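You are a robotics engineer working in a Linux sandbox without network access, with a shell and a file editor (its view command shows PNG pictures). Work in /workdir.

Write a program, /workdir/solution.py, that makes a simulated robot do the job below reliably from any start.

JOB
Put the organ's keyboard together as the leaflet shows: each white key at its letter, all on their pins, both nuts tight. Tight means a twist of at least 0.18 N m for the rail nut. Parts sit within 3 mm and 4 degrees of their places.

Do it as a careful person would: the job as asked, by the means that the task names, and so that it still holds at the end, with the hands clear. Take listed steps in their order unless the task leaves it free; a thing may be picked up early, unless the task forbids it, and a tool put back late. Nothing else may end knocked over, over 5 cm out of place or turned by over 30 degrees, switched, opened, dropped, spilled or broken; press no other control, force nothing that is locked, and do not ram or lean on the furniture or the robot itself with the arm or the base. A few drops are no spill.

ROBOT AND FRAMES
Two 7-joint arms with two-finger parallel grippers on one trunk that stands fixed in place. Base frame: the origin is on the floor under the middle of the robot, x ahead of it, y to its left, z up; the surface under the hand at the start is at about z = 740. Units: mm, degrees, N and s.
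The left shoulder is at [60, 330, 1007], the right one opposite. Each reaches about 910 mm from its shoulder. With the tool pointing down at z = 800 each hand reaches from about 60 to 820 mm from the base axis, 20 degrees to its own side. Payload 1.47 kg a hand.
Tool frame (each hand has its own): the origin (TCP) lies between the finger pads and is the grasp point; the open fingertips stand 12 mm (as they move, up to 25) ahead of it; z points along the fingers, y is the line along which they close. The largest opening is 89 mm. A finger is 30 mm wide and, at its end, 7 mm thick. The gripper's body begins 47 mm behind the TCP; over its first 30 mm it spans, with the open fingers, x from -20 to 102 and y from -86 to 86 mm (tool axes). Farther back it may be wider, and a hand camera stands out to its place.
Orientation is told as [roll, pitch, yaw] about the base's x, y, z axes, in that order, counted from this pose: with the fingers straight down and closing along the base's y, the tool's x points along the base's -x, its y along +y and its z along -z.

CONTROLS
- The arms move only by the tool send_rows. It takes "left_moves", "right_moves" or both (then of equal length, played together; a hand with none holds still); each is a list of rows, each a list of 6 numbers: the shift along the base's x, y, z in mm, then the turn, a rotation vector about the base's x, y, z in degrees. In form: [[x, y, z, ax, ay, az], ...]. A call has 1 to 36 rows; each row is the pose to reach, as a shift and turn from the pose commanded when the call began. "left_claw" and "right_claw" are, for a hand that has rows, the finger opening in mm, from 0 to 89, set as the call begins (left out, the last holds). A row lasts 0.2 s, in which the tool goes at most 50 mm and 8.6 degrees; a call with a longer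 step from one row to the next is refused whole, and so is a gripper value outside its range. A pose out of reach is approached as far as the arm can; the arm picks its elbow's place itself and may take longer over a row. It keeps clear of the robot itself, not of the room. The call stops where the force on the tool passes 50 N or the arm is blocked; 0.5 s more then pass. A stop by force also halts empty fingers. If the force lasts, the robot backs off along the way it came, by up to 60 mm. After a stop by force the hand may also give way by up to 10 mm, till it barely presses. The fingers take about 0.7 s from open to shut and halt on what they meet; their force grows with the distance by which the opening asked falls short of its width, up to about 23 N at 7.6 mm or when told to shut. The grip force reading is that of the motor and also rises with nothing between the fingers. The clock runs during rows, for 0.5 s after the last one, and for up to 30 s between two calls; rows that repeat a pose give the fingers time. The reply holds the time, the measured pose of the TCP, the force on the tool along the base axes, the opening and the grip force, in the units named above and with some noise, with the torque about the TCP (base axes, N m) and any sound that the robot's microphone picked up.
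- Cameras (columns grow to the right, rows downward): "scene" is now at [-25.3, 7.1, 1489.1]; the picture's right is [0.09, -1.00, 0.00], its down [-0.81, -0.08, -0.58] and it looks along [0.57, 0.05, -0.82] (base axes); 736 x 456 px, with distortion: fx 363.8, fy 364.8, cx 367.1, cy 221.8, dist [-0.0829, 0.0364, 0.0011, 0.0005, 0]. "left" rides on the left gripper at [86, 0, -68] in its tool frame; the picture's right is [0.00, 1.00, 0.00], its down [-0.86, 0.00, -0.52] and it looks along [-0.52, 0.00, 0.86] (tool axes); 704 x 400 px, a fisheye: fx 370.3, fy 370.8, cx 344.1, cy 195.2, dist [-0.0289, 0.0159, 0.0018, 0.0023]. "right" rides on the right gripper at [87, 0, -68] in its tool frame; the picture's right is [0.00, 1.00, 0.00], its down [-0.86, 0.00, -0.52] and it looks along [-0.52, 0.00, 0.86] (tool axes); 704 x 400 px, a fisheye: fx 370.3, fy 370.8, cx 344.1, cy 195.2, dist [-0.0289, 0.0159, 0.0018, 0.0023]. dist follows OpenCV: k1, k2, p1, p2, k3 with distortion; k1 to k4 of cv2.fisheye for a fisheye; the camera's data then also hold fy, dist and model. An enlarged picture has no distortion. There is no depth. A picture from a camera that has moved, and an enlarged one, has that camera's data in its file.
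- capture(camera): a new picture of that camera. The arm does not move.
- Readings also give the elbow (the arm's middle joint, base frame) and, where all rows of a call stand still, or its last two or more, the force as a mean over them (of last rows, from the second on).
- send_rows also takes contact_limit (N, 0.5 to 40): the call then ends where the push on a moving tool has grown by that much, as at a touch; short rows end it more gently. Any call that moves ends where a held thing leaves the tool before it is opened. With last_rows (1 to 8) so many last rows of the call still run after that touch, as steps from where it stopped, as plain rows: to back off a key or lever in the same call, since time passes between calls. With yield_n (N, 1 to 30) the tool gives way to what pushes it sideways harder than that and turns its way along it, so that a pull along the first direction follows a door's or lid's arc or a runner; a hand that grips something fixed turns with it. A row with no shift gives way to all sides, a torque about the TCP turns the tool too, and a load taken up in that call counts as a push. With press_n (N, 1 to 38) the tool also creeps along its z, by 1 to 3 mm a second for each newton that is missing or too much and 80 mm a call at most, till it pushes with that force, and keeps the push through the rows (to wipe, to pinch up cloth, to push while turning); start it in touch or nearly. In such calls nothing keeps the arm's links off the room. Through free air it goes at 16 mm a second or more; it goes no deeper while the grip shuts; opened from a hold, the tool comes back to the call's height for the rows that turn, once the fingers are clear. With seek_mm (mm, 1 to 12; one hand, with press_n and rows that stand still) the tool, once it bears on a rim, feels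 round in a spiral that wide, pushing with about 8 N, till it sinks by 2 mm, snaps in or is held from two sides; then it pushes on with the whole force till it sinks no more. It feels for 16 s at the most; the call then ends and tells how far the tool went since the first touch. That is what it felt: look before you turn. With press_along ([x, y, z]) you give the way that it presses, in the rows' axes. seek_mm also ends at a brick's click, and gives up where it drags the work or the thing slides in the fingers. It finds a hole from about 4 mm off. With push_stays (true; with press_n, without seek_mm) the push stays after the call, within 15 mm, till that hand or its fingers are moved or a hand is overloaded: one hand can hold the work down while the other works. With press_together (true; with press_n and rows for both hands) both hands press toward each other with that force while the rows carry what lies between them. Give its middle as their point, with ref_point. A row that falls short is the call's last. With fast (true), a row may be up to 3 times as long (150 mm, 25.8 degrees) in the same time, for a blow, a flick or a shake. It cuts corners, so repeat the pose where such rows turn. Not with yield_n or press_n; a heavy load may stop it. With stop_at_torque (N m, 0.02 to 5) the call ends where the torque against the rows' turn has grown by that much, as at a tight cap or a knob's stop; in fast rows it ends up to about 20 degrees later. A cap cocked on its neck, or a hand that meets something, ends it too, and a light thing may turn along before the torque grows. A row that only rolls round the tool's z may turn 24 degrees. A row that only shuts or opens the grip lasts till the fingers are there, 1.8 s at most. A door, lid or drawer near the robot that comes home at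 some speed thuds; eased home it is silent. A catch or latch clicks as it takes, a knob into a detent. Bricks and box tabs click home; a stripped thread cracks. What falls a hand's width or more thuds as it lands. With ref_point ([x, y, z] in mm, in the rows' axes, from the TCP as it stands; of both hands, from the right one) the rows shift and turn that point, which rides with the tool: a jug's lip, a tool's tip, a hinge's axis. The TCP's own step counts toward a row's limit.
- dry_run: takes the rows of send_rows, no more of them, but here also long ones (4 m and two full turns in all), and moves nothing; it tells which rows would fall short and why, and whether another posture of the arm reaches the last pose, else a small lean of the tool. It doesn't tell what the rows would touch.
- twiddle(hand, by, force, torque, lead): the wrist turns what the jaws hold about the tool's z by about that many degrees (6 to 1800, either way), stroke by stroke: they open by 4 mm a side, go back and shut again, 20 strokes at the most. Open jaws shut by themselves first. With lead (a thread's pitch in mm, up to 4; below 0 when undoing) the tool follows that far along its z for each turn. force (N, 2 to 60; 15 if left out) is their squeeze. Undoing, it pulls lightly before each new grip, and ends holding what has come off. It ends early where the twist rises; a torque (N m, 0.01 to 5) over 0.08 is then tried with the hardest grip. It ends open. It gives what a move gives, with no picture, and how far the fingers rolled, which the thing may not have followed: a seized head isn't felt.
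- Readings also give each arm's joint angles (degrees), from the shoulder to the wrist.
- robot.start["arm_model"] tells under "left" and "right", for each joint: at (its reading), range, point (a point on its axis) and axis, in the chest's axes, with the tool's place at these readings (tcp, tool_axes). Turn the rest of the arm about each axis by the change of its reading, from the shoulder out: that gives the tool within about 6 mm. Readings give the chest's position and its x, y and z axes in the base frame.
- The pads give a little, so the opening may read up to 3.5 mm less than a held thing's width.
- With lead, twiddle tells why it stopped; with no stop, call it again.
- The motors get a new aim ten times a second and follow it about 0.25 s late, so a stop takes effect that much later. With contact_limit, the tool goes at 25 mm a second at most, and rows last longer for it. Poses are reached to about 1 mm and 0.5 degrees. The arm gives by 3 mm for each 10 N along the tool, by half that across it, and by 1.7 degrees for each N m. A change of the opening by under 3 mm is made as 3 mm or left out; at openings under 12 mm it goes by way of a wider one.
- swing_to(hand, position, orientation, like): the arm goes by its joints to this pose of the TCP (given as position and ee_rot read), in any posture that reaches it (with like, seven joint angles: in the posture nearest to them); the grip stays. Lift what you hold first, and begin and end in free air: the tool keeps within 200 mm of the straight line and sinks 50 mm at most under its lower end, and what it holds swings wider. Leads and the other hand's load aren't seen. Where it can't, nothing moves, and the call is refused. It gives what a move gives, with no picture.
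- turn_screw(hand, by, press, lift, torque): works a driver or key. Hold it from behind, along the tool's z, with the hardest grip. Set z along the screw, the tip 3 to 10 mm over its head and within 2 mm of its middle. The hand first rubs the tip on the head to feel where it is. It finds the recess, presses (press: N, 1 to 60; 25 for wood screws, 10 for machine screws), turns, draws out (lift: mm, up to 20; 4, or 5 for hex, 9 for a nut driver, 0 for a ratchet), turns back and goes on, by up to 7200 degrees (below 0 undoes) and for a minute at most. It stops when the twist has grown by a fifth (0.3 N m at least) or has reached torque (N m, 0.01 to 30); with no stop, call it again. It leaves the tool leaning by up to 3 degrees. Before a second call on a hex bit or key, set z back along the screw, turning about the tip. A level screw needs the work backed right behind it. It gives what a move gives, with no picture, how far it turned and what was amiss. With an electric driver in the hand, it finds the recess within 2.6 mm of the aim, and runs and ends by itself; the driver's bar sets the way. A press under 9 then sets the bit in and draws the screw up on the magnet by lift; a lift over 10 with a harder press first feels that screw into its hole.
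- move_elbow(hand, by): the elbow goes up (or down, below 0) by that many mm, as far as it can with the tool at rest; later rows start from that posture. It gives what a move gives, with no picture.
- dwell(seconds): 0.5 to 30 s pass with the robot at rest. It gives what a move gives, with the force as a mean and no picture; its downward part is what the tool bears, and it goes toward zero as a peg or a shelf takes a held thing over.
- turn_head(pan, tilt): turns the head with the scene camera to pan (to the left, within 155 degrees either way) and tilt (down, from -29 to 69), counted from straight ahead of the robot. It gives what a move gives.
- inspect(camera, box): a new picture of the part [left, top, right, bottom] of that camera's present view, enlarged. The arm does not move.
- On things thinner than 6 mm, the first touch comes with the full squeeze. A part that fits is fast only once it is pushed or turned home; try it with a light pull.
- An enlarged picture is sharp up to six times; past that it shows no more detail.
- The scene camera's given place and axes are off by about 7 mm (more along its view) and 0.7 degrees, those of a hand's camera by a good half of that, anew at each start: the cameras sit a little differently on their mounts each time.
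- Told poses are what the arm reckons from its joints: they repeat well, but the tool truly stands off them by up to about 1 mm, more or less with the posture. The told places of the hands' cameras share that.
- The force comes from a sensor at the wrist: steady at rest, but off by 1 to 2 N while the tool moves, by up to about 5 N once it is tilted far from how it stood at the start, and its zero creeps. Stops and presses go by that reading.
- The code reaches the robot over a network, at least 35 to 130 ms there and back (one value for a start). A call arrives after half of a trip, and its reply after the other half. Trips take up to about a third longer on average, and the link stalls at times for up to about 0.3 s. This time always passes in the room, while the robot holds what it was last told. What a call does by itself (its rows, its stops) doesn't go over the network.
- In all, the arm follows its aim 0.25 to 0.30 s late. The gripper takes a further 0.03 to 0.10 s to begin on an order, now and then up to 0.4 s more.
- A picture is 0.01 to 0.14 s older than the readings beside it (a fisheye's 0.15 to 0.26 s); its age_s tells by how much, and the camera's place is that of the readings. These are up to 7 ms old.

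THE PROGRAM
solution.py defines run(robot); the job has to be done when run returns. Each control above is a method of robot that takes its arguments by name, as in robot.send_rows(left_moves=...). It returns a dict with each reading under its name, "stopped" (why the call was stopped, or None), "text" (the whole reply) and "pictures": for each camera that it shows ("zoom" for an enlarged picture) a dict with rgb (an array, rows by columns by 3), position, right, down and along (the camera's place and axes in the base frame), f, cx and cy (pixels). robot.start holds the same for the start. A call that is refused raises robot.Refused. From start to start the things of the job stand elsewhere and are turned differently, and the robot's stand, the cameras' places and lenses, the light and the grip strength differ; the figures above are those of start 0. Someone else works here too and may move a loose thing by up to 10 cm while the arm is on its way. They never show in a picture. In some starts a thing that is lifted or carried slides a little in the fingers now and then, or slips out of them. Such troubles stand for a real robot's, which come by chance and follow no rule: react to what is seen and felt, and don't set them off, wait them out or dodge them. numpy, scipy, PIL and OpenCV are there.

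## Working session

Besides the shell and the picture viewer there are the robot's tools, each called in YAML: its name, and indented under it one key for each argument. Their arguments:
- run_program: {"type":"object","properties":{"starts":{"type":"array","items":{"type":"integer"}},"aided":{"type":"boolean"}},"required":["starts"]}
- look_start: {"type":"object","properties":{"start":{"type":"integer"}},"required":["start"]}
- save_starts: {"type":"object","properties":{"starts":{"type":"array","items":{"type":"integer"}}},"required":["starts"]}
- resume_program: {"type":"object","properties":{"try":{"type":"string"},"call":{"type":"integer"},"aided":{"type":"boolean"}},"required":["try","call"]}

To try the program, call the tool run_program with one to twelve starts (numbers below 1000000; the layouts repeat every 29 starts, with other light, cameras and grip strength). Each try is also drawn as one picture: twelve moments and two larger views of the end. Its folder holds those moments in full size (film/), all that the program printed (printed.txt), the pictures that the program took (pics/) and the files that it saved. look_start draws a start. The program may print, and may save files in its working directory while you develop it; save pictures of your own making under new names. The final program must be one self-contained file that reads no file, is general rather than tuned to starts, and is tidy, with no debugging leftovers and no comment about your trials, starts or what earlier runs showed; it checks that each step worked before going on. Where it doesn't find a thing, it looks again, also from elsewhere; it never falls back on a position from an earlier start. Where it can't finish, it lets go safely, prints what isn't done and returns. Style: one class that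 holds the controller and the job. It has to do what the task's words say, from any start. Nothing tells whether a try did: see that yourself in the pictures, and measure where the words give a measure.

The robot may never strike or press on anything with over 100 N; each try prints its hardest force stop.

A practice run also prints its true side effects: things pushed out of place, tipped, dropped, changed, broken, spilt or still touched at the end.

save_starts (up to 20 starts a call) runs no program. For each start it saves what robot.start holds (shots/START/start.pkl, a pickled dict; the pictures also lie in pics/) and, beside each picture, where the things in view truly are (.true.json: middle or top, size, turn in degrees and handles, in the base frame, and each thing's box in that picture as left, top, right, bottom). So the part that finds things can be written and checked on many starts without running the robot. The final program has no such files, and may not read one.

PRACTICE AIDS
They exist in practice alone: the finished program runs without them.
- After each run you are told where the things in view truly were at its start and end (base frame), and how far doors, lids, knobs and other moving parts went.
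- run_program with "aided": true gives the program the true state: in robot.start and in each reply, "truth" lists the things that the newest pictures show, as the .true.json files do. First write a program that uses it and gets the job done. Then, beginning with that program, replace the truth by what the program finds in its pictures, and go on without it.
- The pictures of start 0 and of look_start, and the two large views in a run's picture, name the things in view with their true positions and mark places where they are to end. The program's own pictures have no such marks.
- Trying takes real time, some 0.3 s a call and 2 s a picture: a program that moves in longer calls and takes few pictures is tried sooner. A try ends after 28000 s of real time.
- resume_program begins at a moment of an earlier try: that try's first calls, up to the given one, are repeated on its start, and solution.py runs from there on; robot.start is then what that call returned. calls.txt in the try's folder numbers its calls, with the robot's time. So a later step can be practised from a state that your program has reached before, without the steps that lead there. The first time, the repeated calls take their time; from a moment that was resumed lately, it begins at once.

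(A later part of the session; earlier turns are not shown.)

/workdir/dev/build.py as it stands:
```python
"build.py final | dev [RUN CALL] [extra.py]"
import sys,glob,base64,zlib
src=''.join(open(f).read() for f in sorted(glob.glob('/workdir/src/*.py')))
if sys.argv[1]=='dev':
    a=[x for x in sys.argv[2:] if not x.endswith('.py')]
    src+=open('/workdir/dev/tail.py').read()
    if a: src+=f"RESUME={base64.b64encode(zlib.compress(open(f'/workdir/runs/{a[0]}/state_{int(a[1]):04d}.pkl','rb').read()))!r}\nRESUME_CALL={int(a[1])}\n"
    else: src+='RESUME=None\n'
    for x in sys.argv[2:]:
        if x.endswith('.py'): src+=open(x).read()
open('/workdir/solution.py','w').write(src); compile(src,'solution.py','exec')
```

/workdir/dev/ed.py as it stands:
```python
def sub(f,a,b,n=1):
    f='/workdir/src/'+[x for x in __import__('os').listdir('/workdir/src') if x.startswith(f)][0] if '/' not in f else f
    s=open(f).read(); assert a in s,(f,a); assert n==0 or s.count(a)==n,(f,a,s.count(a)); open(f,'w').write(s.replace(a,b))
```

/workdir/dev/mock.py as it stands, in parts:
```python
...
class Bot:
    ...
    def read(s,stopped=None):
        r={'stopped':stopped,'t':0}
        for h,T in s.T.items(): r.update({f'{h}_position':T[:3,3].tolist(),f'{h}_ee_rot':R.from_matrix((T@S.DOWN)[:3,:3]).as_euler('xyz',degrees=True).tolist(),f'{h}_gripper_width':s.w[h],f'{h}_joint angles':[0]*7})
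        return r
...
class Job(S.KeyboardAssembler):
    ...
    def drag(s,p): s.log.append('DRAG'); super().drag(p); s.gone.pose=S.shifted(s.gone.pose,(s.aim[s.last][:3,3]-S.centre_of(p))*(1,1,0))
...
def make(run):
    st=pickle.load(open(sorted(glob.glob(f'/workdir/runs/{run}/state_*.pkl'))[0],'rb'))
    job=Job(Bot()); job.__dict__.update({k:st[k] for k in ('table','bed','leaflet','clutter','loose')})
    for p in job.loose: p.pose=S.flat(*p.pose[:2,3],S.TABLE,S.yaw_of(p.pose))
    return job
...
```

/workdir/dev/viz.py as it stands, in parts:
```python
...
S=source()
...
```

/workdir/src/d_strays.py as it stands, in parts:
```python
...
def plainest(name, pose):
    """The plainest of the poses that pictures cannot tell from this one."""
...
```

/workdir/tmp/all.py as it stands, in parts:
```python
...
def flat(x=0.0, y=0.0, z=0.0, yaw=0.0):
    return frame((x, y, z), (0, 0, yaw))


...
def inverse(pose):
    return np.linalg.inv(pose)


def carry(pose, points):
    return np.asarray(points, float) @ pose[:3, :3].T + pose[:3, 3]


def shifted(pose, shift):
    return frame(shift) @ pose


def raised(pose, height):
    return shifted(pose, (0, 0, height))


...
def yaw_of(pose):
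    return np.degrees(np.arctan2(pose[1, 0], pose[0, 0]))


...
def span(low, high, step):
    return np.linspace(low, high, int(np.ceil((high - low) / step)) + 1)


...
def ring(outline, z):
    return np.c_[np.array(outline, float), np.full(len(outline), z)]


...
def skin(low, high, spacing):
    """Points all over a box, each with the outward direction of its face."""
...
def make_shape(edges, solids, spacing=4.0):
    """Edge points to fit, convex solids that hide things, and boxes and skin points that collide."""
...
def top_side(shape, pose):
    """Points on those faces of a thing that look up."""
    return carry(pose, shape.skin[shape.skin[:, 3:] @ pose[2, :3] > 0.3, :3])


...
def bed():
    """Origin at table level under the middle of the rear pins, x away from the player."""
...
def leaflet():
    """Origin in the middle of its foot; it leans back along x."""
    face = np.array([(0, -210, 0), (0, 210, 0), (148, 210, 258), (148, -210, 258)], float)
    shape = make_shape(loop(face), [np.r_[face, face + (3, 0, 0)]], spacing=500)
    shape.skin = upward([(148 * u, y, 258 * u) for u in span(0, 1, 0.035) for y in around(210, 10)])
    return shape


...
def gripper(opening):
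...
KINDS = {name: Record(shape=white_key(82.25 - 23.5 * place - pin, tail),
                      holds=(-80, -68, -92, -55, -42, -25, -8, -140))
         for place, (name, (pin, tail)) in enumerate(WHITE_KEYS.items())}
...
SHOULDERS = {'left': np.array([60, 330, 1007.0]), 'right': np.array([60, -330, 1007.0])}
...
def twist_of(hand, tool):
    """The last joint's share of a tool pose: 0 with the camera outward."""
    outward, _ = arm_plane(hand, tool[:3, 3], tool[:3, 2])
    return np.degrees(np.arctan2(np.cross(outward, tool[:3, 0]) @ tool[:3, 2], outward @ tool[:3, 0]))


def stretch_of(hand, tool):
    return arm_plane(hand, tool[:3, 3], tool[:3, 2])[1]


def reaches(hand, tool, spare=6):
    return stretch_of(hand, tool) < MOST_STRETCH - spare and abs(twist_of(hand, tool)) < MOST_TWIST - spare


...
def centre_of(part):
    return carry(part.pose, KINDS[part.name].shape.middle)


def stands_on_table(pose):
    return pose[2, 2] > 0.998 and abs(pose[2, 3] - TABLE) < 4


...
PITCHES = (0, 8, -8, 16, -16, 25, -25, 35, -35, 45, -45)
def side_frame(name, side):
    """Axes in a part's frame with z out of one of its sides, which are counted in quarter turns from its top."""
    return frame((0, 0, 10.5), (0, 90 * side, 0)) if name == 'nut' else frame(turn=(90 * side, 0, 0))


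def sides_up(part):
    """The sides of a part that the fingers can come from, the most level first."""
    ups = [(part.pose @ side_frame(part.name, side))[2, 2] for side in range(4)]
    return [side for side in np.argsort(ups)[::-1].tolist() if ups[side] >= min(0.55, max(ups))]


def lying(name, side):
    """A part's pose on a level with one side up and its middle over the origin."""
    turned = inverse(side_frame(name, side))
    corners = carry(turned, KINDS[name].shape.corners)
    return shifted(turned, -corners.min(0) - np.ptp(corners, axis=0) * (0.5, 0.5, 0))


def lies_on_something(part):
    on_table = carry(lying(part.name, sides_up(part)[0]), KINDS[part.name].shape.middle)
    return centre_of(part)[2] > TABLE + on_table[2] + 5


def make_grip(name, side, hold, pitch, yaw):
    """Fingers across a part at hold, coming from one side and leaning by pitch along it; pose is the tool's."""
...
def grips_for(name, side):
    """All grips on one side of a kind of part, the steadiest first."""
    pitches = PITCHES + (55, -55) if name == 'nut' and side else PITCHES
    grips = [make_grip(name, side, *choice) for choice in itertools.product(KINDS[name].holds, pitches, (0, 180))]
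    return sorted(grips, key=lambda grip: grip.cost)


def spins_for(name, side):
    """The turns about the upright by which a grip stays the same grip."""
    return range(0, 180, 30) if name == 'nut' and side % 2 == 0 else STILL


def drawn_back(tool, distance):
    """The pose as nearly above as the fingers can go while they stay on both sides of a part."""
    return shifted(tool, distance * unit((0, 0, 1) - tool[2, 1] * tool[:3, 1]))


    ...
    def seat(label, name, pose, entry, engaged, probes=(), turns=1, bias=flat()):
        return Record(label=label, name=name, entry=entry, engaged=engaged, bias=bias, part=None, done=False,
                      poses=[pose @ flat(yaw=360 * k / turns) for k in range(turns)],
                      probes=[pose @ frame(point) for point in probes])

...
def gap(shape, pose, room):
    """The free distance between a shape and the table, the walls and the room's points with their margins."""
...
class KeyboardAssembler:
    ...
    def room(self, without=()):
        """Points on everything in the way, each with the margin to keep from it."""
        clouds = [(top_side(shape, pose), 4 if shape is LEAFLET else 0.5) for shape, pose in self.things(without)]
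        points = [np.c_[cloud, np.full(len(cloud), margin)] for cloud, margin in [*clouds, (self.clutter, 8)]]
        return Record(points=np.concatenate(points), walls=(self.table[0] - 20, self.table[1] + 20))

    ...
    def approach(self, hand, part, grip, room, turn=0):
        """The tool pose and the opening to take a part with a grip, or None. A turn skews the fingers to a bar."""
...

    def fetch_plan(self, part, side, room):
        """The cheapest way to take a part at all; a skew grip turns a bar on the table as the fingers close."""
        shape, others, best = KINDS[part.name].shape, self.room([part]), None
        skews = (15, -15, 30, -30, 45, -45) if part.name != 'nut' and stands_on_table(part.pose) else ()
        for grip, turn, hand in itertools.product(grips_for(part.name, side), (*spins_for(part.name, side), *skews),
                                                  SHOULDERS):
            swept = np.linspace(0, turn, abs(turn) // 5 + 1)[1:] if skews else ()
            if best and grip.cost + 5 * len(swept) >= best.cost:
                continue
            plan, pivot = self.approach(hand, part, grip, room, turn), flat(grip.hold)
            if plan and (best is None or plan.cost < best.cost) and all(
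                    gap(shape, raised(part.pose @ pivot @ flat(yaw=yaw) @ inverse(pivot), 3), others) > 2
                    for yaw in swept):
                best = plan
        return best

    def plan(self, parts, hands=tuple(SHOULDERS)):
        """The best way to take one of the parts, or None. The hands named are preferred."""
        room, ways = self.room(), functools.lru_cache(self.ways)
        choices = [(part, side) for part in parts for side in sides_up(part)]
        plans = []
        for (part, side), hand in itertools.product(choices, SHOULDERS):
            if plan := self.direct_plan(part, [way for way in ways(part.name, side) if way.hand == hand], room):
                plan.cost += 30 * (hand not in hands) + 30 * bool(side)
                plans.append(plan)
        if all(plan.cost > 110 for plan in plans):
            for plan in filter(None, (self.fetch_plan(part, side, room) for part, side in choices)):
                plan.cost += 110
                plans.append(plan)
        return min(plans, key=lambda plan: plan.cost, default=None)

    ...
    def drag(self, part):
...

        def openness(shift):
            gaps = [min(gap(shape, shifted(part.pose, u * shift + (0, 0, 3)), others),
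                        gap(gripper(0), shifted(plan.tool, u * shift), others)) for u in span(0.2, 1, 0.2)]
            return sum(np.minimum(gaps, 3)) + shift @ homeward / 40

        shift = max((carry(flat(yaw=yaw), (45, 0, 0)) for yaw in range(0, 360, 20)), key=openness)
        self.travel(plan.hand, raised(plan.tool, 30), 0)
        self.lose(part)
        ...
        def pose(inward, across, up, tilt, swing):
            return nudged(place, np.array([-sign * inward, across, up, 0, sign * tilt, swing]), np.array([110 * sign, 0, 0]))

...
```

```bash
cd /workdir && cat src/d_finding.py
```

```text
# ---------------------------------------------------------------- finding things on the table

CELL = 3.0
GRID = np.stack(np.meshgrid(np.arange(150, 1250, CELL), np.arange(-900, 1000, CELL), indexing='ij'), -1)
PART_LEVEL = TABLE + 16
ON_TABLE = (8, 8, 1.5, 0.4, 0.4, 5)
STILL = (0,)


def top_view(view, z):
    points = np.dstack([GRID, np.full(GRID.shape[:2], z)])
    pixels = project(view, points)
    return sample(cv2.GaussianBlur(view.rgb, (0, 0), 1), pixels), in_picture(view, pixels)


def cells(points):
    """Column and row of points in a top view."""
    return np.rint((np.asarray(points)[..., :2] - GRID[0, 0]) / CELL)[..., ::-1].astype(np.int32)


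def blobs(mask, opening):
    """The connected pieces of a mask that are at least opening cells wide, largest first."""
    mask = cv2.morphologyEx(mask.astype(np.uint8), cv2.MORPH_OPEN, np.ones((opening, opening), np.uint8))
    count, labels, stats, _ = cv2.connectedComponentsWithStats(mask)
    return (labels == label for label in sorted(range(1, count), key=lambda label: -stats[label, 4]))


def shadow_of(view, things, z, margin):
    """The cells of a top view at height z that the things cover in the picture."""
    mask = np.zeros(GRID.shape[:2], np.uint8)
    for shape, pose in things:
        for solid in shape.solids:
            ahead = carry(inverse(view.pose) @ pose, solid)
            ahead = ahead[ahead[:, 2] > 10]
            if len(ahead):
                corners = on_level(view, to_pixels(view, ahead), z).clip(-5000, 5000)
                cv2.fillConvexPoly(mask, cv2.convexHull(cells(corners)), 1)
    return cv2.dilate(mask, np.ones((2 * margin + 1,) * 2, np.uint8)) > 0


def tones(rgb, seen):
    """Lightness and warmth as logarithms against the blue table top nearby, and where that top is."""
    logs = np.log(rgb + 8)
    light, warmth = logs.mean(2), logs[..., 0] - logs[..., 2]
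    bare = seen & (warmth < min(-0.05, 0.4 * np.percentile(warmth[seen], 10)))
    if bare.sum() < 100:
        raise Trouble('the table top is not in view')
    bare &= abs(light - np.median(light[bare])) < 0.9
    weight = cv2.blur(bare.astype(np.float32), (51, 51)) + 1e-3
    light, warmth = (tone - (cv2.blur(tone * bare, (51, 51)) + 1e-3 * np.median(tone[bare])) / weight
                     for tone in (light, warmth))
    return light, warmth, bare


def find_table(view):
    """The table top's lowest and highest x and y."""
    top = GRID[next(blobs(tones(*top_view(view, TABLE))[2], 5))]
    return np.percentile(top, 0.3, axis=0), np.percentile(top, 99.7, axis=0)


def find_bed(view):
    rgb, seen = top_view(view, TABLE + FELT)
    red = seen & (rgb[..., 0] > 2.2 * rgb[..., 1]) & (rgb[..., 0] > 50)
    red = cv2.morphologyEx(red.astype(np.uint8), cv2.MORPH_CLOSE, np.ones((5, 5), np.uint8))
    for felt in itertools.islice(blobs(red, 7), 6):
        (x, y), sides, angle = cv2.minAreaRect(GRID[felt].astype(np.float32))
        if abs(max(sides) - 190) < 30 and abs(min(sides) - 78) < 25:
            pose = flat(x, y, TABLE, (angle + 45) % 90 - 45) @ flat(116)
            pose = search([view], BED, pose, [], (around(9, 1.5), around(9, 1.5), around(12, 4), STILL, STILL, around(3, 1)))
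            found = fit([view], BED, pose, [], (10, 10, 10, 1, 1, 2))
            if found.support > 0.3:
                return found.pose
    raise Trouble('the organ is not in view')


def find_leaflet(view, bed_pose):
    rgb, seen = top_view(view, TABLE)
    light, warmth, _ = tones(rgb, seen)
    behind = (GRID[..., 0] > bed_pose[0, 3] - 80) & (abs(GRID[..., 1] - bed_pose[1, 3]) < 480)
    paper = (seen & behind & (light > 0.5) & (warmth < 0.9)).astype(np.uint8)
    paper = ndimage.binary_fill_holes(cv2.morphologyEx(paper, cv2.MORPH_CLOSE, np.ones((3, 3), np.uint8)))
    blank = Record(**{**vars(view), 'rgb': cv2.morphologyEx(view.rgb, cv2.MORPH_CLOSE, np.ones((9, 9), np.uint8))})
    for sheet in itertools.islice(blobs(paper, 9), 2):
        points = GRID[sheet]
        left, right = (points[np.argmax(points @ (-1, side))] for side in (0.7, -0.7))
        pose = flat(*(left + right) / 2, TABLE, np.degrees(np.arctan2(right[0] - left[0], left[1] - right[1])))
        if abs(np.linalg.norm(left - right) - LEAFLET.size[1]) < 70:
            offsets = around(24, 3), around(24, 3), STILL, STILL, STILL, around(6, 1)
            pose = search([blank], LEAFLET, pose, [(BED, bed_pose)], offsets)
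            return fit([blank], LEAFLET, pose, [(BED, bed_pose)], (10, 10, 3, 0.5, 2, 3)).pose
    raise Trouble('the leaflet is not in view')


def best_bar(evidence, length, width):
    """Where and how turned a bar covers most evidence: share, x, y, yaw."""
    best, half = (0, 0, 0, 0), int(length / 2 / CELL) + 2
    evidence = cv2.GaussianBlur(evidence.astype(np.float32), (0, 0), 1)
    for yaw in range(0, 180, 5) if length > 2 * width else STILL:
        along, across = np.tensordot(flat(yaw=-yaw)[:2, :2], np.mgrid[-half:half + 1, -half:half + 1] * CELL, 1)
        kernel = ((abs(along) <= length / 2) & (abs(across) <= width / 2)).astype(np.float32)
        _, share, _, (column, row) = cv2.minMaxLoc(cv2.filter2D(evidence, -1, kernel / kernel.sum()))
        best = max(best, (share, *GRID[row, column], yaw))
    return best


def match(view, names, middle, blockers, reach, leeway=ON_TABLE):
    """Fits each of the named kinds round a pose of their middle; best first."""
    along, across, swing = reach
    offsets = around(along, 1.5), around(across, 1.5), STILL, STILL, STILL, around(swing, 1.5)
    fits = []
    for name in names:
        shape = KINDS[name].shape
        pose = search([view], shape, middle @ frame(-shape.middle * (1, 1, 0)), blockers, offsets)
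        found = fit([view], shape, pose, blockers, leeway)
        found.name = name
        fits.append(found)
    return sorted(fits, key=lambda found: -found.support)


def middle_of(name, pose):
    return pose @ frame(KINDS[name].shape.middle * (1, 1, 0))


def centre_of(part):
    return carry(part.pose, KINDS[part.name].shape.middle)


def stands_on_table(pose):
    return pose[2, 2] > 0.998 and abs(pose[2, 3] - TABLE) < 4


def near_each_other(part, other):
    return distances(top_side(KINDS[part.name].shape, part.pose)[::7], KINDS[other.name].shape, other.pose).min() < 40


def solids_of(parts):
    return [(KINDS[part.name].shape, part.pose) for part in parts]


def find_alike(view, names, count, evidence, blockers):
    """Up to count parts of kinds that look alike, tried where the evidence for them is strongest."""
    length = min(KINDS[name].shape.size[0] for name in names)
    width = 20 if length < 50 else 11
    evidence, found = evidence.copy(), []
    for _ in range(2 * count + 3):
        share, x, y, yaw = best_bar(evidence, length, width)
        if share < (0.3 if len(found) < count else 0.8):
            break
        guesses = [flat(x, y, TABLE, yaw + turn) for turn in ((0, 180) if 100 < length < 200 else STILL)]
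        reach = (30, 18, 4.5) if length > 200 else (15, 13.5, 6)
        best = max((match(view, names, guess, blockers + solids_of(found), reach)[0] for guess in guesses),
                   key=lambda each: each.support)
        covered = shadow_of(view, solids_of([best]), PART_LEVEL, 0)
        if best.support > 0.42 and covered.any() and evidence[covered].mean() > 0.25:
            found.append(best)
            evidence[shadow_of(view, solids_of([best]), PART_LEVEL, 2)] = 0
        else:
            ends = cells(carry(guesses[0], [(-length / 2, 0, 0), (length / 2, 0, 0)])).tolist()
            cv2.line(evidence, *ends, 0, int(width / CELL) + 3)
    return sorted(found, key=lambda each: -each.support)[:count]


def ramp(tone, low, high):
    return np.clip((tone - low) / (high - low), 0, 1).astype(np.float32)


def table_top(view, things, table):
    """The top view's tones, how unlike the bare table each cell looks, and the cells that no known thing covers."""
    rgb, seen = top_view(view, PART_LEVEL)
    light, warmth, _ = tones(rgb, seen)
    inside = ((GRID > table[0] + 15) & (GRID < table[1] - 15)).all(2)
    return Record(light=light, warmth=warmth,
                  foreign=np.maximum(ramp(abs(light), 0.1, 0.5), ramp(abs(warmth), 0.08, 0.35)),
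                  free=seen & inside & ~shadow_of(view, [*view.hands, *things], PART_LEVEL, 2))


def find_parts(view, wanted, things, table):
    """The parts of the names wanted that stand upright on the table, and points on whatever else stands about."""
    top = table_top(view, things, table)
    free, foreign = top.free, top.foreign
    brown = ramp(top.warmth, 0.35, 0.65) * ramp(top.light, 0.4, 0.1)
    looks = ((WHITE_KEYS, ramp(top.light, 0.25, 0.55)), (('rail', 'strip'), brown),
             (('black',), foreign * (1 - 0.6 * brown) * ramp(top.light, 0.3, 0.1)), (('nut',), foreign))
    parts, bulky = [], np.zeros_like(free)
    for names, evidence in looks:
        if 'nut' in names:
            bulky = functools.reduce(np.logical_or, blobs(free & (foreign > 0.7), 16), bulky)
            free &= ~ndimage.binary_dilation(bulky, iterations=6)
        alike = [name for name in wanted if name in names]
        if alike:
            parts += find_alike(view, sorted(set(alike)), len(alike), evidence * free, things + solids_of(parts))
            free &= ~shadow_of(view, solids_of(parts), PART_LEVEL, 2)
    return parts, ring(GRID[::2, ::2][bulky[::2, ::2]], TABLE + 75)


def odd_patches(view, things, table):
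    """Points on each patch of the table that is neither bare nor a known thing, the largest first."""
    top = table_top(view, things, table)
    return [ring(GRID[patch], PART_LEVEL) for patch in itertools.islice(blobs(top.free & (top.foreign > 0.6), 3), 12)]
```

```bash
cd /workdir/dev && cat > far2.py <<'EOF'
from mock import *
import itertools
for run,name in (('020_start17','nut'),('021_start3','nut')):
    job=make(run); job.loose=[p for p in job.loose if p.name==name]; room=job.room()
    print(run,'leaflet',job.leaflet[:3,3].round(),round(S.yaw_of(job.leaflet)),'edge',S.carry(job.leaflet,[(0,-210,0),(148,-210,258)]).round().tolist())
    for p in job.loose:
        hand=min(S.SHOULDERS,key=lambda h:np.linalg.norm(S.SHOULDERS[h]-p.pose[:3,3]))
        if p.pose[0,3]<850: continue
        print(' ',S.centre_of(p).round())
        for pitch in (25,35,45,50,55,60):
            out=[]
            for sg,yaw,spin in itertools.product((1,-1),(0,180),range(0,180,10)):
                g=S.make_grip(name,0,0,sg*pitch,yaw)
                t=p.pose@S.flat(yaw=spin)@g.pose; l=S.drawn_back(t,70)
                if S.stretch_of(hand,t)>644: continue
                G=S.gripper(round(g.width+9))
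                az=np.degrees(np.arctan2(t[1,2],t[0,2]))
                leaf=S.top_side(S.LEAFLET,job.leaflet); loc=S.carry(S.inverse(t),leaf)
                d=np.sqrt(np.square(np.maximum(abs(loc[:,None]-G.centres)-G.halves,0)).sum(2)).min(0)
                out.append((round(float(d.min()),1),int(d.argmin()),round(az),round(S.stretch_of(hand,t)),round(S.stretch_of(hand,l)),round(S.twist_of(hand,t)),round(float(S.carry(t,G.corners)[:,2].min()-740),1)))
            print('    ',pitch,sorted(out)[::-1][:3])
EOF
python3 far2.py; python3 - <<'EOF'
import json,glob
print(open(glob.glob('/workdir/shots/17/pics/*scene*.true.json')[0]).read()[:300])
EOF
```

```text
020_start17 leaflet [832. -34. 739.] -1 edge [[827.0, -244.0, 738.0], [978.0, -248.0, 995.0]]
  [ 907. -298.  748.]
     25 []
     35 [(0.0, 7, 13, 643, 639, -17, 3.0), (0.0, 7, 3, 641, 636, -1, 3.0), (0.0, 7, -7, 642, 638, 14, 3.0)]
     45 [(6.7, 7, 33, 640, 633, -52, 2.9), (6.7, 3, 33, 640, 633, 128, -12.4), (3.4, 7, 23, 628, 620, -38, 2.9)]
     50 [(9.5, 7, 33, 632, 624, -58, 2.9), (9.5, 3, 33, 632, 624, 122, -22.5), (3.4, 7, 23, 621, 611, -44, 2.9)]
     55 [(12.5, 7, 33, 626, 616, -64, 2.8), (12.5, 3, 33, 626, 616, 116, -32.4), (4.3, 7, 23, 615, 603, -50, 2.8)]
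     60 [(25.8, 7, 43, 641, 630, -79, 2.8), (25.8, 3, 43, 641, 630, 101, -42.1), (14.7, 7, 33, 622, 610, -71, 2.8)]
  [ 861. -451.  748.]
     25 [(144.7, 7, 10, 639, 638, -23, 4.3), (144.7, 3, 10, 639, 638, 157, 4.3), (144.4, 7, 0, 635, 634, -10, 4.3)]
     35 [(157.0, 7, 30, 633, 630, -53, 3.0), (157.0, 3, 30, 633, 630, 127, 3.0), (150.6, 7, 20, 619, 616, -41, 3.0)]
     45 [(171.0, 9, 40, 635, 630, -71, 2.9), (171.0, 3, 40, 635, 630, 109, -12.4), (161.9, 7, 30, 615, 608, -61, 2.9)]
     50 [(174.1, 7, 40, 630, 623, -75, 2.9), (174.1, 3, 40, 630, 623, 105, -22.5), (164.5, 7, 30, 608, 600, -66, 2.9)]
     55 [(177.2, 7, 40, 626, 617, -80, 2.8), (177.2, 3, 40, 626, 617, 100, -32.4), (167.1, 7, 30, 603, 593, -72, 2.8)]
     60 [(179.8, 4, 40, 623, 613, -85, 2.8), (179.8, 0, 40, 623, 613, 95, -42.1), (169.6, 7, 30, 599, 587, -78, 2.8)]
021_start3 leaflet [854.  20. 743.] -2 edge [[849.0, -189.0, 742.0], [995.0, -194.0, 1001.0]]
  [ 871. -231.  748.]
     25 [(3.3, 2, 18, 642, 641, 165, 4.3), (0.0, 9, 18, 642, 641, -15, 4.3), (0.0, 6, 8, 640, 639, -2, 4.3)]
     35 [(12.5, 0, 48, 644, 641, 124, 3.0), (9.3, 5, 38, 629, 626, -45, 3.0), (9.3, 1, 38, 629, 626, 135, 3.0)]
     45 [(12.8, 4, 48, 627, 621, -64, 2.9), (12.8, 0, 48, 627, 621, 116, -12.4), (11.2, 5, 38, 610, 603, -53, 2.9)]
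     50 [(13.1, 4, 48, 620, 613, -69, 2.9), (13.1, 0, 48, 620, 613, 111, -22.5), (12.7, 5, 38, 602, 594, -59, 2.9)]
     55 [(16.8, 4, 58, 641, 633, -82, 2.8), (16.8, 0, 58, 641, 633, 98, -32.4), (13.9, 4, 48, 615, 606, -75, 2.8)]
     60 [(18.4, 4, 58, 639, 629, -86, 2.8), (18.4, 0, 58, 639, 629, 94, -42.1), (15.1, 4, 48, 612, 601, -80, 2.8)]
{"time_s": 0.0, "things": [{"name": "white organ key", "centre": [552.0, -275.0, 749.0], "size": [22.0, 169.0, 18.0], "yaw": -92.0, "tilt": 0, "foot_top_z": [740.0, 758.0], "box": [486, 213, 501, 266]}, {"name": "black organ key", "centre": [371.0, 270.0, 754.0], "size": [12.0, 120.0, 29.0], "yaw": 
```

```bash
cd /workdir/dev && python3 - <<'EOF'
from ed import sub
sub('e_',"PITCHES = (0, 8, -8, 16, -16, 25, -25, 35, -35, 45, -45)","PITCHES = (0, 8, -8, 16, -16, 25, -25, 35, -35, 45, -45, 55, -55)")
sub('e_',"""    pitches = PITCHES + (55, -55) if name == 'nut' and side else PITCHES
    grips = [make_grip(name, side, *choice) for choice in itertools.product(KINDS[name].holds, pitches, (0, 180))]""","""    grips = [make_grip(name, side, *choice) for choice in itertools.product(KINDS[name].holds, PITCHES, (0, 180))]""")
sub('e_',"def spins_for(name, side):","def spins_for(name, side, step=30):")
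sub('e_',"return range(0, 180, 30) if name == 'nut'","return range(0, 180, step) if name == 'nut'")
sub('f_',"""        for grip, turn, hand in itertools.product(grips_for(part.name, side), (*spins_for(part.name, side), *skews),
                                                  SHOULDERS):""","""        turns = *spins_for(part.name, side, 10), *skews
        for grip, turn, hand in itertools.product(grips_for(part.name, side), turns, SHOULDERS):""")
EOF
(python3 mock.py plain 020_start17 021_start3 > /tmp/m1.txt 2>&1 &) ; python3 -m cProfile -o /tmp/prof mock.py plain 020_start16; sleep 20; cat /tmp/m1.txt; python3 -c "
import pstats; pstats.Stats('/tmp/prof').sort_stats('cumtime').print_stats(22)" | cut -c1-140 | tail -26
```

```text
== 020_start16 []
C:l D:l E:l F:rp8h-140 G:l A:rp16 B:l wide C:l black:l black:l black:l black:lh-98 black:r,l strip:l(30s) rail:lp55,l(15s) nut:r,l nut:rp25 
== 020_start17 []
C:rp8h-92 D:l E:rh-92 F:r G:l A:r B:lp8 wide C:rh-68 black:l black:l black:rh-72 black:rh-72 black:r strip:l(36s) rail:lp25h105,rh-105 nut:rp25 right nut: no hand could get round the nut part
nut:DRAG,scan,rp25 
== 021_start3 []
C:rp8h-140 D:l E:l F:rp8 G:l 
   ncalls  tottime  percall  cumtime  percall filename:lineno(function)
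    529/1    0.006    0.000   83.402   83.402 {built-in method builtins.exec}
        1    0.000    0.000   83.402   83.402 mock.py:1(<module>)
        1    0.000    0.000   82.446   82.446 /workdir/tmp/all.py:1815(run)
       17    0.000    0.000   82.441    4.849 mock.py:42(complete)
       17    0.000    0.000   82.440    4.849 /workdir/tmp/all.py:1789(complete)
       20    0.001    0.000   79.321    3.966 /workdir/tmp/all.py:1770(bring_part)
       43    0.120    0.003   73.490    1.709 /workdir/tmp/all.py:1424(ways)
       20    0.005    0.000   72.620    3.631 /workdir/tmp/all.py:1533(pick_up)
    11453    0.146    0.000   72.415    0.006 /workdir/tmp/all.py:1414(release_height)
    32444    8.946    0.000   72.091    0.002 /workdir/tmp/all.py:985(gap)
       40    0.004    0.000   71.323    1.783 /workdir/tmp/all.py:1468(plan)
    32444   22.660    0.001   57.525    0.002 /workdir/tmp/all.py:158(distances)
   349864   36.665    0.000   36.665    0.000 {method 'reduce' of 'numpy.ufunc' objects}
    32444    0.048    0.000   25.063    0.001 {method 'sum' of 'numpy.ndarray' objects}
   108495    0.091    0.000    6.703    0.000 {method 'min' of 'numpy.ndarray' objects}
    32899    0.041    0.000    4.749    0.000 {method 'all' of 'numpy.ndarray' objects}
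        3    0.000    0.000    4.748    1.583 /workdir/tmp/all.py:1611(put_down)
  128/125    0.000    0.000    4.160    0.033 {built-in method builtins.next}
        6    0.000    0.000    4.156    0.693 /workdir/tmp/all.py:1613(<genexpr>)
```

```bash
cd /workdir/dev && python3 - <<'EOF'
from ed import sub
sub('f_',"""        if reaches(hand, tool, spare) and reaches(hand, raised(tool, seat.entry + 20), spare):
            for height in span(0, min(seat.engaged - 3, 17), 1):
                if gap(fingers, raised(tool, height), room) > 0.6:
                    return height
        return None
""","""        if not (reaches(hand, tool, spare) and reaches(hand, raised(tool, seat.entry + 20), spare)):
            return None
        heights = span(0, min(seat.engaged - 3, 17), 1)
        lowest = bisect.bisect(heights, False, key=lambda height: gap(fingers, raised(tool, height), room) > 0.6)
        return heights[lowest] if lowest < len(heights) else None
""")
sub('a_',"import contextlib\n","import bisect\nimport contextlib\n")
sub('b_',"return np.sqrt(np.square(outside).sum(2).min(1))","return np.sqrt(np.einsum('ijk,ijk->ij', outside, outside).min(1))")
EOF
cat > far2.py <<'EOF'
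from mock import *
import itertools
run,name='020_start17','nut'
job=make(run); job.loose=[p for p in job.loose if p.name==name]; room=job.room()
print(job.clutter.mean(0),np.ptp(job.clutter,axis=0),room.walls)
for p in job.loose:
    hand='right'
    if p.pose[0,3]<900: continue
    for pitch in (45,55):
        out=[]
        for sg,yaw,spin in itertools.product((1,-1),(0,180),range(0,180,10)):
            g=S.make_grip(name,0,0,sg*pitch,yaw)
            t=p.pose@S.flat(yaw=spin)@g.pose; l=S.drawn_back(t,70)
            if S.stretch_of(hand,t)>644 or abs(S.twist_of(hand,t))>90: continue
            G=S.gripper(round(g.width+9))
            az=np.degrees(np.arctan2(t[1,2],t[0,2]))
            print(pitch,round(az),round(S.stretch_of(hand,t)),[round(float(x),1) for x in (S.gap(G,t,room),S.gap(G,S.drawn_back(t,20),room),S.gap(S.gripper(50),l,room))])
EOF
python3 far2.py; cat /tmp/m1.txt
```

```text
[ 970.27 -506.47  815.  ] [66. 78.  0.] (array([ 178., -662.]), array([1079.,  662.]))
45 -27 637 [-4.0, -4.0, -4.0]
45 -17 626 [-4.0, -4.0, -4.0]
45 -7 621 [-4.0, -4.0, -4.0]
45 3 619 [-4.0, -4.0, -2.6]
45 13 622 [-4.0, -4.0, -1.1]
45 23 628 [-0.6, -2.5, 7.1]
45 33 640 [-0.3, 6.4, 11.8]
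55 -37 640 [-4.0, -4.0, -4.0]
55 -27 623 [-4.0, -4.0, -4.0]
55 -17 614 [-4.0, -4.0, -4.0]
55 -7 610 [-4.0, -4.0, -4.0]
55 3 609 [-4.0, -4.0, -2.6]
55 13 610 [-4.0, -4.0, 3.6]
55 23 615 [0.3, 4.2, 10.9]
55 33 626 [-0.3, 6.6, 13.0]

== 020_start17 []
C:rp8h-92 D:l E:rh-92 F:r G:l A:r B:lp8 wide C:rh-68 black:l black:l black:rh-72 black:rh-72 black:r strip:l(36s) rail:lp25h105,rh-105 nut:rp25 right nut: no hand could get round the nut part
nut:DRAG,scan,rp25 
== 021_start3 []
C:rp8h-140 D:l E:l F:rp8 G:l A:r B:l wide C:r black:l black:l black:rp8h-72 black:rh-98 
```

```bash
cd /workdir/dev && python3 - <<'EOF'
from ed import sub
sub('b_',"""    return make_shape(edges, [np.r_[ring(knob, 5), ring(knob, 16)], np.r_[ring(collar, 0), ring(collar, 5)]])
""","""    shape = make_shape(edges, [np.r_[ring(knob, 5), ring(knob, 16)], np.r_[ring(collar, 0), ring(collar, 5)]])
    shape.skin = shape.skin[np.hypot(*shape.skin[:, :2].T) < 13.5]
    return shape
""")
EOF
(python3 mock.py plain 020_start17 021_start3 020_start16 > /tmp/m1.txt 2>&1 &) ; python3 mock.py tumble 020_start1 020_start2 020_start4; cat /tmp/m1.txt
```

```text
== 020_start1 []
C:rs2,ls1h-25,scan,rs1,lh-25,l D:ls1,scan,rs1,lh-25,l E:ls3,rh-25,l F:rs1p8,lh-25,l G:l A:r B:l wide C:rs1,lh-25,r black:ls3,rh2,l black:rs1,lh2,l black:rs3,lh2,l black:ls3,rh2,l black:ls3h-88,rh-8,rh-72 strip:ls1,rh75,l rail:lp25h-25 nut:rs1p55,scan,l nut:rs1p25,scan,rs1p55,scan,rp8 
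== 020_start2 []
C:rs1h-68,lh-140,l D:l E:l F:rs2,ls1h-25,scan,ls1,rh-25,l G:l A:rp8 B:ls3,rh-25,l wide C:rh-92 black:l black:l black:rp8h-98 black:lp-8h-88 black:rs1h-8,lh-72,l strip:l rail:ls1,rh75,lh25 nut:rs1p25,scan,rs1p55,scan,l nut:rs1p25,scan,rs1p55,scan,rp8 
== 020_start4 []
C:rh-92 D:ls3,rh-25,r E:rs1h-92,lh-25,r F:rs1,lh-25,r G:ls3p8,rh-25,r A:rs1,lh-25,r B:lp-16 wide C:ls3,rh-25,r black:ls3,rh2,lh-72 black:ls3,rh2,rh-72 black:rs1,lh2,r black:rs2,ls1h2,scan,ls1,rh2,r black:rh-8,r strip:l hold-down rail: no hand could get round the rail part
hold-down rail: no hand could get round the rail part
hold-down rail: no hand could get round the rail part
hold-down rail: no hand could get round the rail part
hold-down rail: no hand could get round the rail part
hold-down rail: no hand could get round the rail part
hold-down rail: no hand could get round the rail part
hold-down rail: no hand could get round the rail part
hold-down rail: no hand could get round the rail part
hold-down rail: no hand could get round the rail part
hold-down rail: no hand could get round the rail part
hold-down rail: no hand could get round the rail part
hold-down rail: no hand could get round the rail part
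hold-down rail: no hand could get round the rail part
hold-down rail: no hand could get round the rail part
hold-down rail: no hand could get round the rail part
rail:DRAG,scan,DRAG,scan,DRAG,scan,DRAG,scan,DRAG,scan,DRAG,scan,DRAG,scan,DRAG,scan,DRAG,scan,DRAG,scan,DRAG,scan,DRAG,scan,DRAG,scan,DRAG,scan,DRAG,scan,DRAG Giving up: the hold-down rail could not be fitted. Not done: hold-down rail, left nut, right nut.

== 020_start17 []
C:rp8h-92 D:l E:rh-92 F:r G:l A:r B:lp8 wide C:rh-68 black:l black:l black:rh-72 black:rh-72 black:r strip:l rail:lp25h105,rh-105 nut:rp25 nut:rp45,r 
== 021_start3 []
C:rp8h-140 D:l E:l F:rp8 G:l A:r B:l wide C:r black:l black:l black:rp8h-72 black:rh-98 black:rh2,rh-72 strip:l rail:lp16h-25,lh105 nut:r,l nut:rp35,rp8 
== 020_start16 []
C:l D:l E:l F:rp8h-140 G:l A:rp16 B:l wide C:l black:l black:l black:l black:lh-98 black:r,l strip:l rail:lp55,l nut:r,l nut:rp25 
```

```bash
cd /workdir/dev && cat ../src/d_strays.py | sed -n 1,170p; cat > far2.py <<'EOF'
from mock import *
run='020_start4'
job=make(run); rng=random.Random(run)
for p in job.loose:
    if rng.random()<.5 or p.name=='nut':
        side=rng.choice((1,3,1,3,2)); p.pose=S.plainest(p.name,S.flat(*S.centre_of(p)[:2],S.TABLE,S.yaw_of(p.pose))@S.lying(p.name,side))
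for p in job.loose:
    if p.name in('rail','nut'): print(p.name,S.centre_of(p),p.pose[:3,:3].round(2),S.sides_up(p))
EOF
python3 far2.py
```

```text
# ---------------------------------------------------------------- finding parts that lie anyhow

SCAN_REACH = 190


def relief(views, centre):
    """Points in space round a centre where the edges of several pictures fall together."""
    size = 2 * SCAN_REACH
    corners = np.float32(rectangle(0, size, 0, size))
    origin = centre[:2] - SCAN_REACH
    levels = span(TABLE - 3, TABLE + 100, 1.5)
    logs = [np.log(cv2.GaussianBlur(view.rgb, (0, 0), 0.8) + 20) for view in views]
    scores = []
    for z in levels:
        details = []
        for view, log in zip(views, logs):
            warp = cv2.getPerspectiveTransform(np.float32(project(view, ring(corners + origin, z))), corners)
            level = cv2.warpPerspective(log, warp, (size, size), borderMode=cv2.BORDER_REPLICATE)
            detail = level - cv2.GaussianBlur(level, (0, 0), 1.6)
            details.append(detail / np.sqrt(cv2.blur(np.square(detail).sum(2), (5, 5)) + 0.015 ** 2)[..., None])
        scores.append(cv2.blur(np.square(np.mean(details, axis=0)).sum(2), (5, 5))[::2, ::2])
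    scores = np.array(scores)
    peaks = (scores > 0.62) & (scores == ndimage.maximum_filter1d(scores, 15, axis=0))
    level, row, column = np.nonzero(peaks)
    return np.c_[origin + 2 * np.c_[column, row], levels[level]]


def standing_out(points, known):
    """The points that are higher than the table and than all known points round them."""
    nearby = KDTree(known[:, :2]).query_ball_point(points[:, :2], 9)
    return points[points[:, 2] > [known[each, 2].max(initial=TABLE) + 4 for each in nearby]]


def rows_in(points):
    """The unbroken rows among points, the fullest first: a pose along each, and its length."""
    points = points[KDTree(points).query_ball_point(points, 8, return_length=True) > 7]
    random = np.random.default_rng(0)
    while len(points) >= 20:
        best = []
        for first, second in random.choice(points, (500, 2)):
            ahead = (points - first) @ unit(second - first + 1e-6)
            near = np.flatnonzero(np.square(points - first).sum(1) - ahead ** 2 < 17 ** 2)
            near = near[np.argsort(ahead[near])]
            best = max(best, *np.split(near, np.flatnonzero(np.diff(ahead[near]) > 30) + 1), key=len)
        if len(best) < 20:
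            return
        row, points = points[best], np.delete(points, best, axis=0)
        along = np.linalg.svd(row - row.mean(0), full_matrices=False)[2][0]
        low, high = np.percentile((row - row.mean(0)) @ along, (1, 99))
        along = along if high - low > 45 else np.array([1.0, 0, 0])
        across = unit(np.cross((0, 0, 1), along))
        yield from_axes(row.mean(0) + along * (low + high) / 2, along, across, np.cross(along, across)), high - low


def letter_shows(view, name, pose, blockers):
    """Whether a white key has its yellow letter on the side taken for its top; None if that cannot be seen."""
    if name not in WHITE_KEYS:
        return None
    head = KINDS[name].shape.centres[0][1]
    letter, plain = (carry(pose, ring(list(itertools.product(x + around(reach, 2), head + around(6, 2))), 18.5))
                     for x, reach in ((-142, 6), (-120, 3)))
    both = np.r_[letter, plain]
    if (unit(view.pose[:3, 3] - letter[0]) @ pose[:3, 2] < 0.3 or not in_picture(view, project(view, both)).all()
            or hidden(view, both, [*view.hands, *blockers]).mean() > 0.1):
        return None
    colours = (np.log(sample(view.rgb, project(view, points)[None])[0] + 8) for points in (letter, plain))
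    letter, plain = (np.percentile(colour[:, 1] - colour[:, 2], 70) for colour in colours)
    return bool(letter - plain > 0.15)


def plainest(name, pose):
    """The plainest of the poses that pictures cannot tell from this one."""
    if name in ('strip', 'rail') and pose[2, 2] < 0:
        pose = nudged(pose, np.array([0, 0, 0, 180, 0, 0]), KINDS[name].shape.middle)
    if name == 'nut' and abs(pose[2, 2]) < 0.97:
        return pose @ flat(yaw=np.degrees(np.arctan2(pose[2, 1], pose[2, 0])))
    middle = carry(pose, KINDS[name].shape.middle)
    if pose[2, 2] > 0.97 and abs(pose[2, 0]) < 0.03 + (name == 'nut') and middle[2] < TABLE + KINDS[name].shape.middle[2] + 3:
        return flat(*middle[:2], TABLE, yaw_of(pose)) @ frame(-KINDS[name].shape.middle * (1, 1, 0))
    return pose


def agreement(views, shape, pose, blockers):
    """The support for a pose when each picture may be off by a little."""
    fits = [fit([view], shape, pose, blockers, np.repeat((0.5, 0.1), 3), (2, 2)) for view in views]
    return np.average([each.support for each in fits], weights=[each.seen + 1e-6 for each in fits])


def refit(views, part, blockers):
    """Fits a part anew close to its last pose, whichever side is up."""
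    shape, pose = KINDS[part.name].shape, part.pose
    for offsets in ((around(3, 1.5), around(4.5, 1.5), around(4.5, 1.5), STILL, STILL, STILL),
                    (around(8, 1), STILL, STILL, STILL, STILL, STILL)):
        pose = search(views, shape, pose, blockers, offsets)
    found = fit(views, shape, pose, blockers, (2, 2, 1, 1, 0.7, 2), (4, 3, 3, 2, 2), part.pose)
    return Record(name=part.name, pose=plainest(part.name, found.pose), seen=found.seen,
                  support=agreement(views, shape, found.pose, blockers))


def misgivings(views, name, pose, blockers):
    """How much speaks against a pose: it sinks into things or floats, lies askew, or shows no letter."""
    shape = KINDS[name].shape
    points = carry(pose, shape.skin[:, :3])
    core = carry(pose, shape.skin[:, :3] - 3 * shape.skin[:, 3:])
    sunk = np.any([distances(core, *thing) == 0 for thing in blockers if thing[0] is not LEAFLET], axis=0).mean()
    clear = min(points[:, 2].min() - TABLE, *(distances(points, *thing).min() for thing in blockers))
    doubt = 1.5 * sunk + 0.04 * max(0, -2.5 - clear) + 0.02 * max(0, clear - 11)
    doubt += 0.02 * (2 - pose[2, 2] - abs(pose[2, 1:3]).max())
    shows = [letter_shows(view, name, pose, blockers) for view in views]
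    return doubt + (-0.1 if True in shows else 0.3 if False in shows else 0)


def fit_anyhow(views, name, row, length, blockers):
    """Fits a part that lies along a row of this length with any side up."""
    shape = KINDS[name].shape
    if name == 'nut':
        turns = [flat(yaw=yaw) @ frame(turn=(0, tilt, 0))
                 for tilt in (0, 40, 90, 140, 180) for yaw in (range(0, 360, 30) if 0 < tilt < 180 else (0, 15))]
        steps = [(around(9, 1.5),) * 3 + (STILL,) * 3]
    else:
        even = name in ('strip', 'rail')
        turns = [flat(yaw=yaw) @ frame(turn=(roll, 0, 0))
                 for yaw in (STILL if even else (0, 180)) for roll in range(0, 180 if even else 360, 30)]
        steps = [(STILL, around(10.5, 1.5), around(10.5, 1.5), STILL, around(4.5, 1.5), around(4.5, 1.5)),
                 (around(abs(shape.size[0] - length) / 2 + 12, 1), around(2, 1), around(2, 1), STILL, STILL, STILL)]

    def best_from(poses, count):
        fits = [fit(views, shape, pose, blockers, np.repeat((4, 8), 3), (4, 3, 3, 2, 2)) for pose in poses]
        fits = sorted((each for each in fits if each.seen > 0.5 * len(shape.points)), key=lambda each: -each.support)
        for each in fits[:count]:
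            each.support = agreement(views, shape, each.pose, blockers) - misgivings(views, name, each.pose, blockers)
        return sorted(fits[:count], key=lambda each: -each.support)

    poses = [raised(row, -5) @ turn @ frame(-shape.middle) for turn in turns]
    for offsets in steps:
        poses = [search(views[:3], shape, pose, blockers, offsets) for pose in poses]
    fits = best_from(poses, 8)
    for found in [each for each in fits[:3] if each.support > max(0.2, fits[0].support - 0.15)]:
        sights = unit(np.mean([view.pose[:3, 3] for view in views], axis=0) - carry(found.pose, shape.middle))
        fits += best_from([shifted(found.pose, nearer * sights) for nearer in (-7, -3.5, 3.5, 7)]
                          + [nudged(found.pose, np.array([0, 0, 0, roll, 0, 0]), shape.middle) for roll in (-15, 15)], 2)
    best = max(fits, key=lambda each: each.support, default=Record(pose=row, support=0))
    return Record(name=name, pose=plainest(name, best.pose), support=best.support)


def find_stray(views, names, points, things, table):
    """The part among the names that best explains points that stand out or a patch of odd colour; or None."""
    known = np.concatenate([top_side(*thing) for thing in things])
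    rows = list(itertools.islice(rows_in(standing_out(points, known)), 5))
    rows += [row for patch in odd_patches(views[0], things, table)[:4] for row in itertools.islice(rows_in(patch), 1)]
    trials = [(length / KINDS[name].shape.size[0], name, row, length) for row, length in rows for name in set(names)
              if 0.35 * KINDS[name].shape.size[0] < length < KINDS[name].shape.size[0] + 32]
    best = None
    for share, name, row, length in sorted(trials, key=lambda trial: max(0, 0.85 - trial[0])):
        handicap = 0.5 * max(0, 0.8 - share)
        if best and (best.support > 0.9 - handicap or best.support > 0.72 and len(set(names)) == 1):
            break
        found = fit_anyhow(views, name, row, length, things)
        found.support -= handicap
        if found.support > (best.support if best else 0.48):
            best = found
    return best
rail [798.24 141.   748.8 ] [[-0.05 -0.   -1.  ]
 [ 1.   -0.   -0.05]
 [ 0.   -1.    0.  ]] [1]
nut [ 869.13 -305.21  752.27] [[ 0.  0.  1.]
 [ 0. -1.  0.]
 [ 1.  0. -0.]] [1]
nut [ 768.44 -483.5   752.27] [[ 0.    0.03 -1.  ]
 [-0.    1.    0.03]
 [ 1.    0.    0.  ]] [1]
```

```bash
cd /workdir/dev && cat > far2.py <<'EOF'
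from mock import *
run='020_start4'
job=make(run); rng=random.Random(run)
rail=[p for p in job.loose if p.name=='rail'][0]; job.loose=[p for p in job.loose if p.name in('rail','nut')]
for s in job.seats[:14]: s.part=S.Record(name=s.name,pose=job.bed@s.poses[0]); s.done=True
print('bed',job.bed[:2,3],S.yaw_of(job.bed),'leaf',job.leaflet[:2,3],S.yaw_of(job.leaflet))
p=job.plan([rail]); print('plain',p.hand,p.grip.hold,p.grip.pitch,p.cost,p.opening,S.stretch_of(p.hand,p.tool))
rail.pose=S.plainest('rail',S.flat(*S.centre_of(rail)[:2],S.TABLE,S.yaw_of(rail.pose))@S.lying('rail',1))
room=job.room()
for g in S.grips_for('rail',1)[:60]:
    t=rail.pose@g.pose
    if S.stretch_of('left',t)<660 and abs(S.twist_of('left',t))<166: print(g.hold,g.pitch,round(S.stretch_of('left',t)),round(S.twist_of('left',t)),[round(float(x),1) for x in (S.gap(S.gripper(21),t,room),S.gap(S.gripper(50),S.drawn_back(t,70),room))],round(S.stretch_of('left',S.drawn_back(t,70))))
job.log=[]
for i in range(4):
    job.drag(rail); rail=job.gone; job.loose.append(rail); job.lost=[]; print(S.centre_of(rail))
EOF
python3 far2.py
```

```text
bed [740.25 -50.46] -0.16322214850056627 leaf [872.46 -49.71] -0.5878166983880637
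plain left 0 25 158.52871445606988 43 635.5861433682096
[798.06  96.68 748.8 ]
[793.43  52.37 748.8 ]
[788.8    8.05 748.8 ]
[784.17  52.37 748.8 ]
```

```bash
cd /workdir/dev && python3 - <<'EOF'
from ed import sub
sub('f_','''    def fetch_plan(self, part, side, room):
        """The cheapest way to take a part at all; a skew grip turns a bar on the table as the fingers close."""
        shape, others, best = KINDS[part.name].shape, self.room([part]), None
        skews = (15, -15, 30, -30, 45, -45) if part.name != 'nut' and stands_on_table(part.pose) else ()
''','''    def fetch_plan(self, part, side, room, others):
        """The cheapest way to take a part at all; a skew grip turns a bar on the table as the fingers close."""
        shape, best = KINDS[part.name].shape, None
        skews = () if part.name == 'nut' or lies_on_something(part) else (15, -15, 30, -30, 45, -45)
''')
sub('f_',"self.approach(hand, part, grip, room, turn), flat(grip.hold)","self.approach(hand, part, grip, room, turn), side_frame(part.name, side) @ flat(grip.hold)")
sub('f_',"""            for plan in filter(None, (self.fetch_plan(part, side, room) for part, side in choices)):
                plan.cost += 110
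                plans.append(plan)
""","""            for part, side in choices:
                if plan := self.fetch_plan(part, side, room, self.room([part])):
                    plan.cost += 110
                    plans.append(plan)
""")
sub('f_',"""        def openness(shift):
            gaps = [min(gap(shape, shifted(part.pose, u * shift + (0, 0, 3)), others),
                        gap(gripper(0), shifted(plan.tool, u * shift), others)) for u in span(0.2, 1, 0.2)]
            return sum(np.minimum(gaps, 3)) + shift @ homeward / 40

        shift = max((carry(flat(yaw=yaw), (45, 0, 0)) for yaw in range(0, 360, 20)), key=openness)
""","""        def merit(shift):
            gaps = [min(gap(shape, shifted(part.pose, u * shift + (0, 0, 3)), others),
                        gap(gripper(0), shifted(plan.tool, u * shift), others)) for u in span(0.1, 1, 0.1)]
            moved = Record(name=part.name, pose=shifted(part.pose, shift))
            freed = min(gaps) > 0 and self.fetch_plan(moved, sides_up(part)[0], others, others) is not None
            return np.minimum(gaps, 3).mean() + 3 * freed + (shift @ homeward - np.linalg.norm(shift)) / 200

        shifts = [carry(flat(yaw=yaw), (length, 0, 0)) for length in (45, 100) for yaw in range(0, 360, 20)]
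        shift = max((each for each in shifts if reaches(plan.hand, shifted(plan.tool, each), 2)), key=merit)
""")
EOF
cat > far2.py <<'EOF'
from mock import *
run='020_start4'
job=make(run); rng=random.Random(run)
rail=[p for p in job.loose if p.name=='rail'][0]; job.loose=[p for p in job.loose if p.name in('rail','nut')]
for s in job.seats[:14]: s.part=S.Record(name=s.name,pose=job.bed@s.poses[0]); s.done=True
rail.pose=S.plainest('rail',S.flat(*S.centre_of(rail)[:2],S.TABLE,S.yaw_of(rail.pose))@S.lying('rail',1))
p=job.plan([rail]); print('side',p and (p.hand,p.grip.hold,p.grip.pitch,p.cost,p.opening,S.stretch_of(p.hand,p.tool)))
job.log=[]
rail.pose=S.shifted(rail.pose,(0,-150,0))
for i in range(4):
    p=job.plan([rail]); print(p and (p.hand,p.grip.hold,p.grip.pitch,p.cost,p.opening,S.stretch_of(p.hand,p.tool)))
    if p: break
    t=time.time(); job.drag(rail); rail=job.gone; job.loose.append(rail); job.lost=[]; print(S.centre_of(rail),time.time()-t)
EOF
python3 far2.py
```

```text
side ('left', 0, 25, np.float64(158.68337449923573), 37, np.float64(636.0501234977072))
None
[788.59  35.32 748.8 ] 16.446798086166382
('left', 75, 25, np.float64(170.90462619113362), 37, np.float64(627.7138785734008))
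```

```bash
cd /workdir && python3 dev/build.py dev
```

```text
(no output)
```

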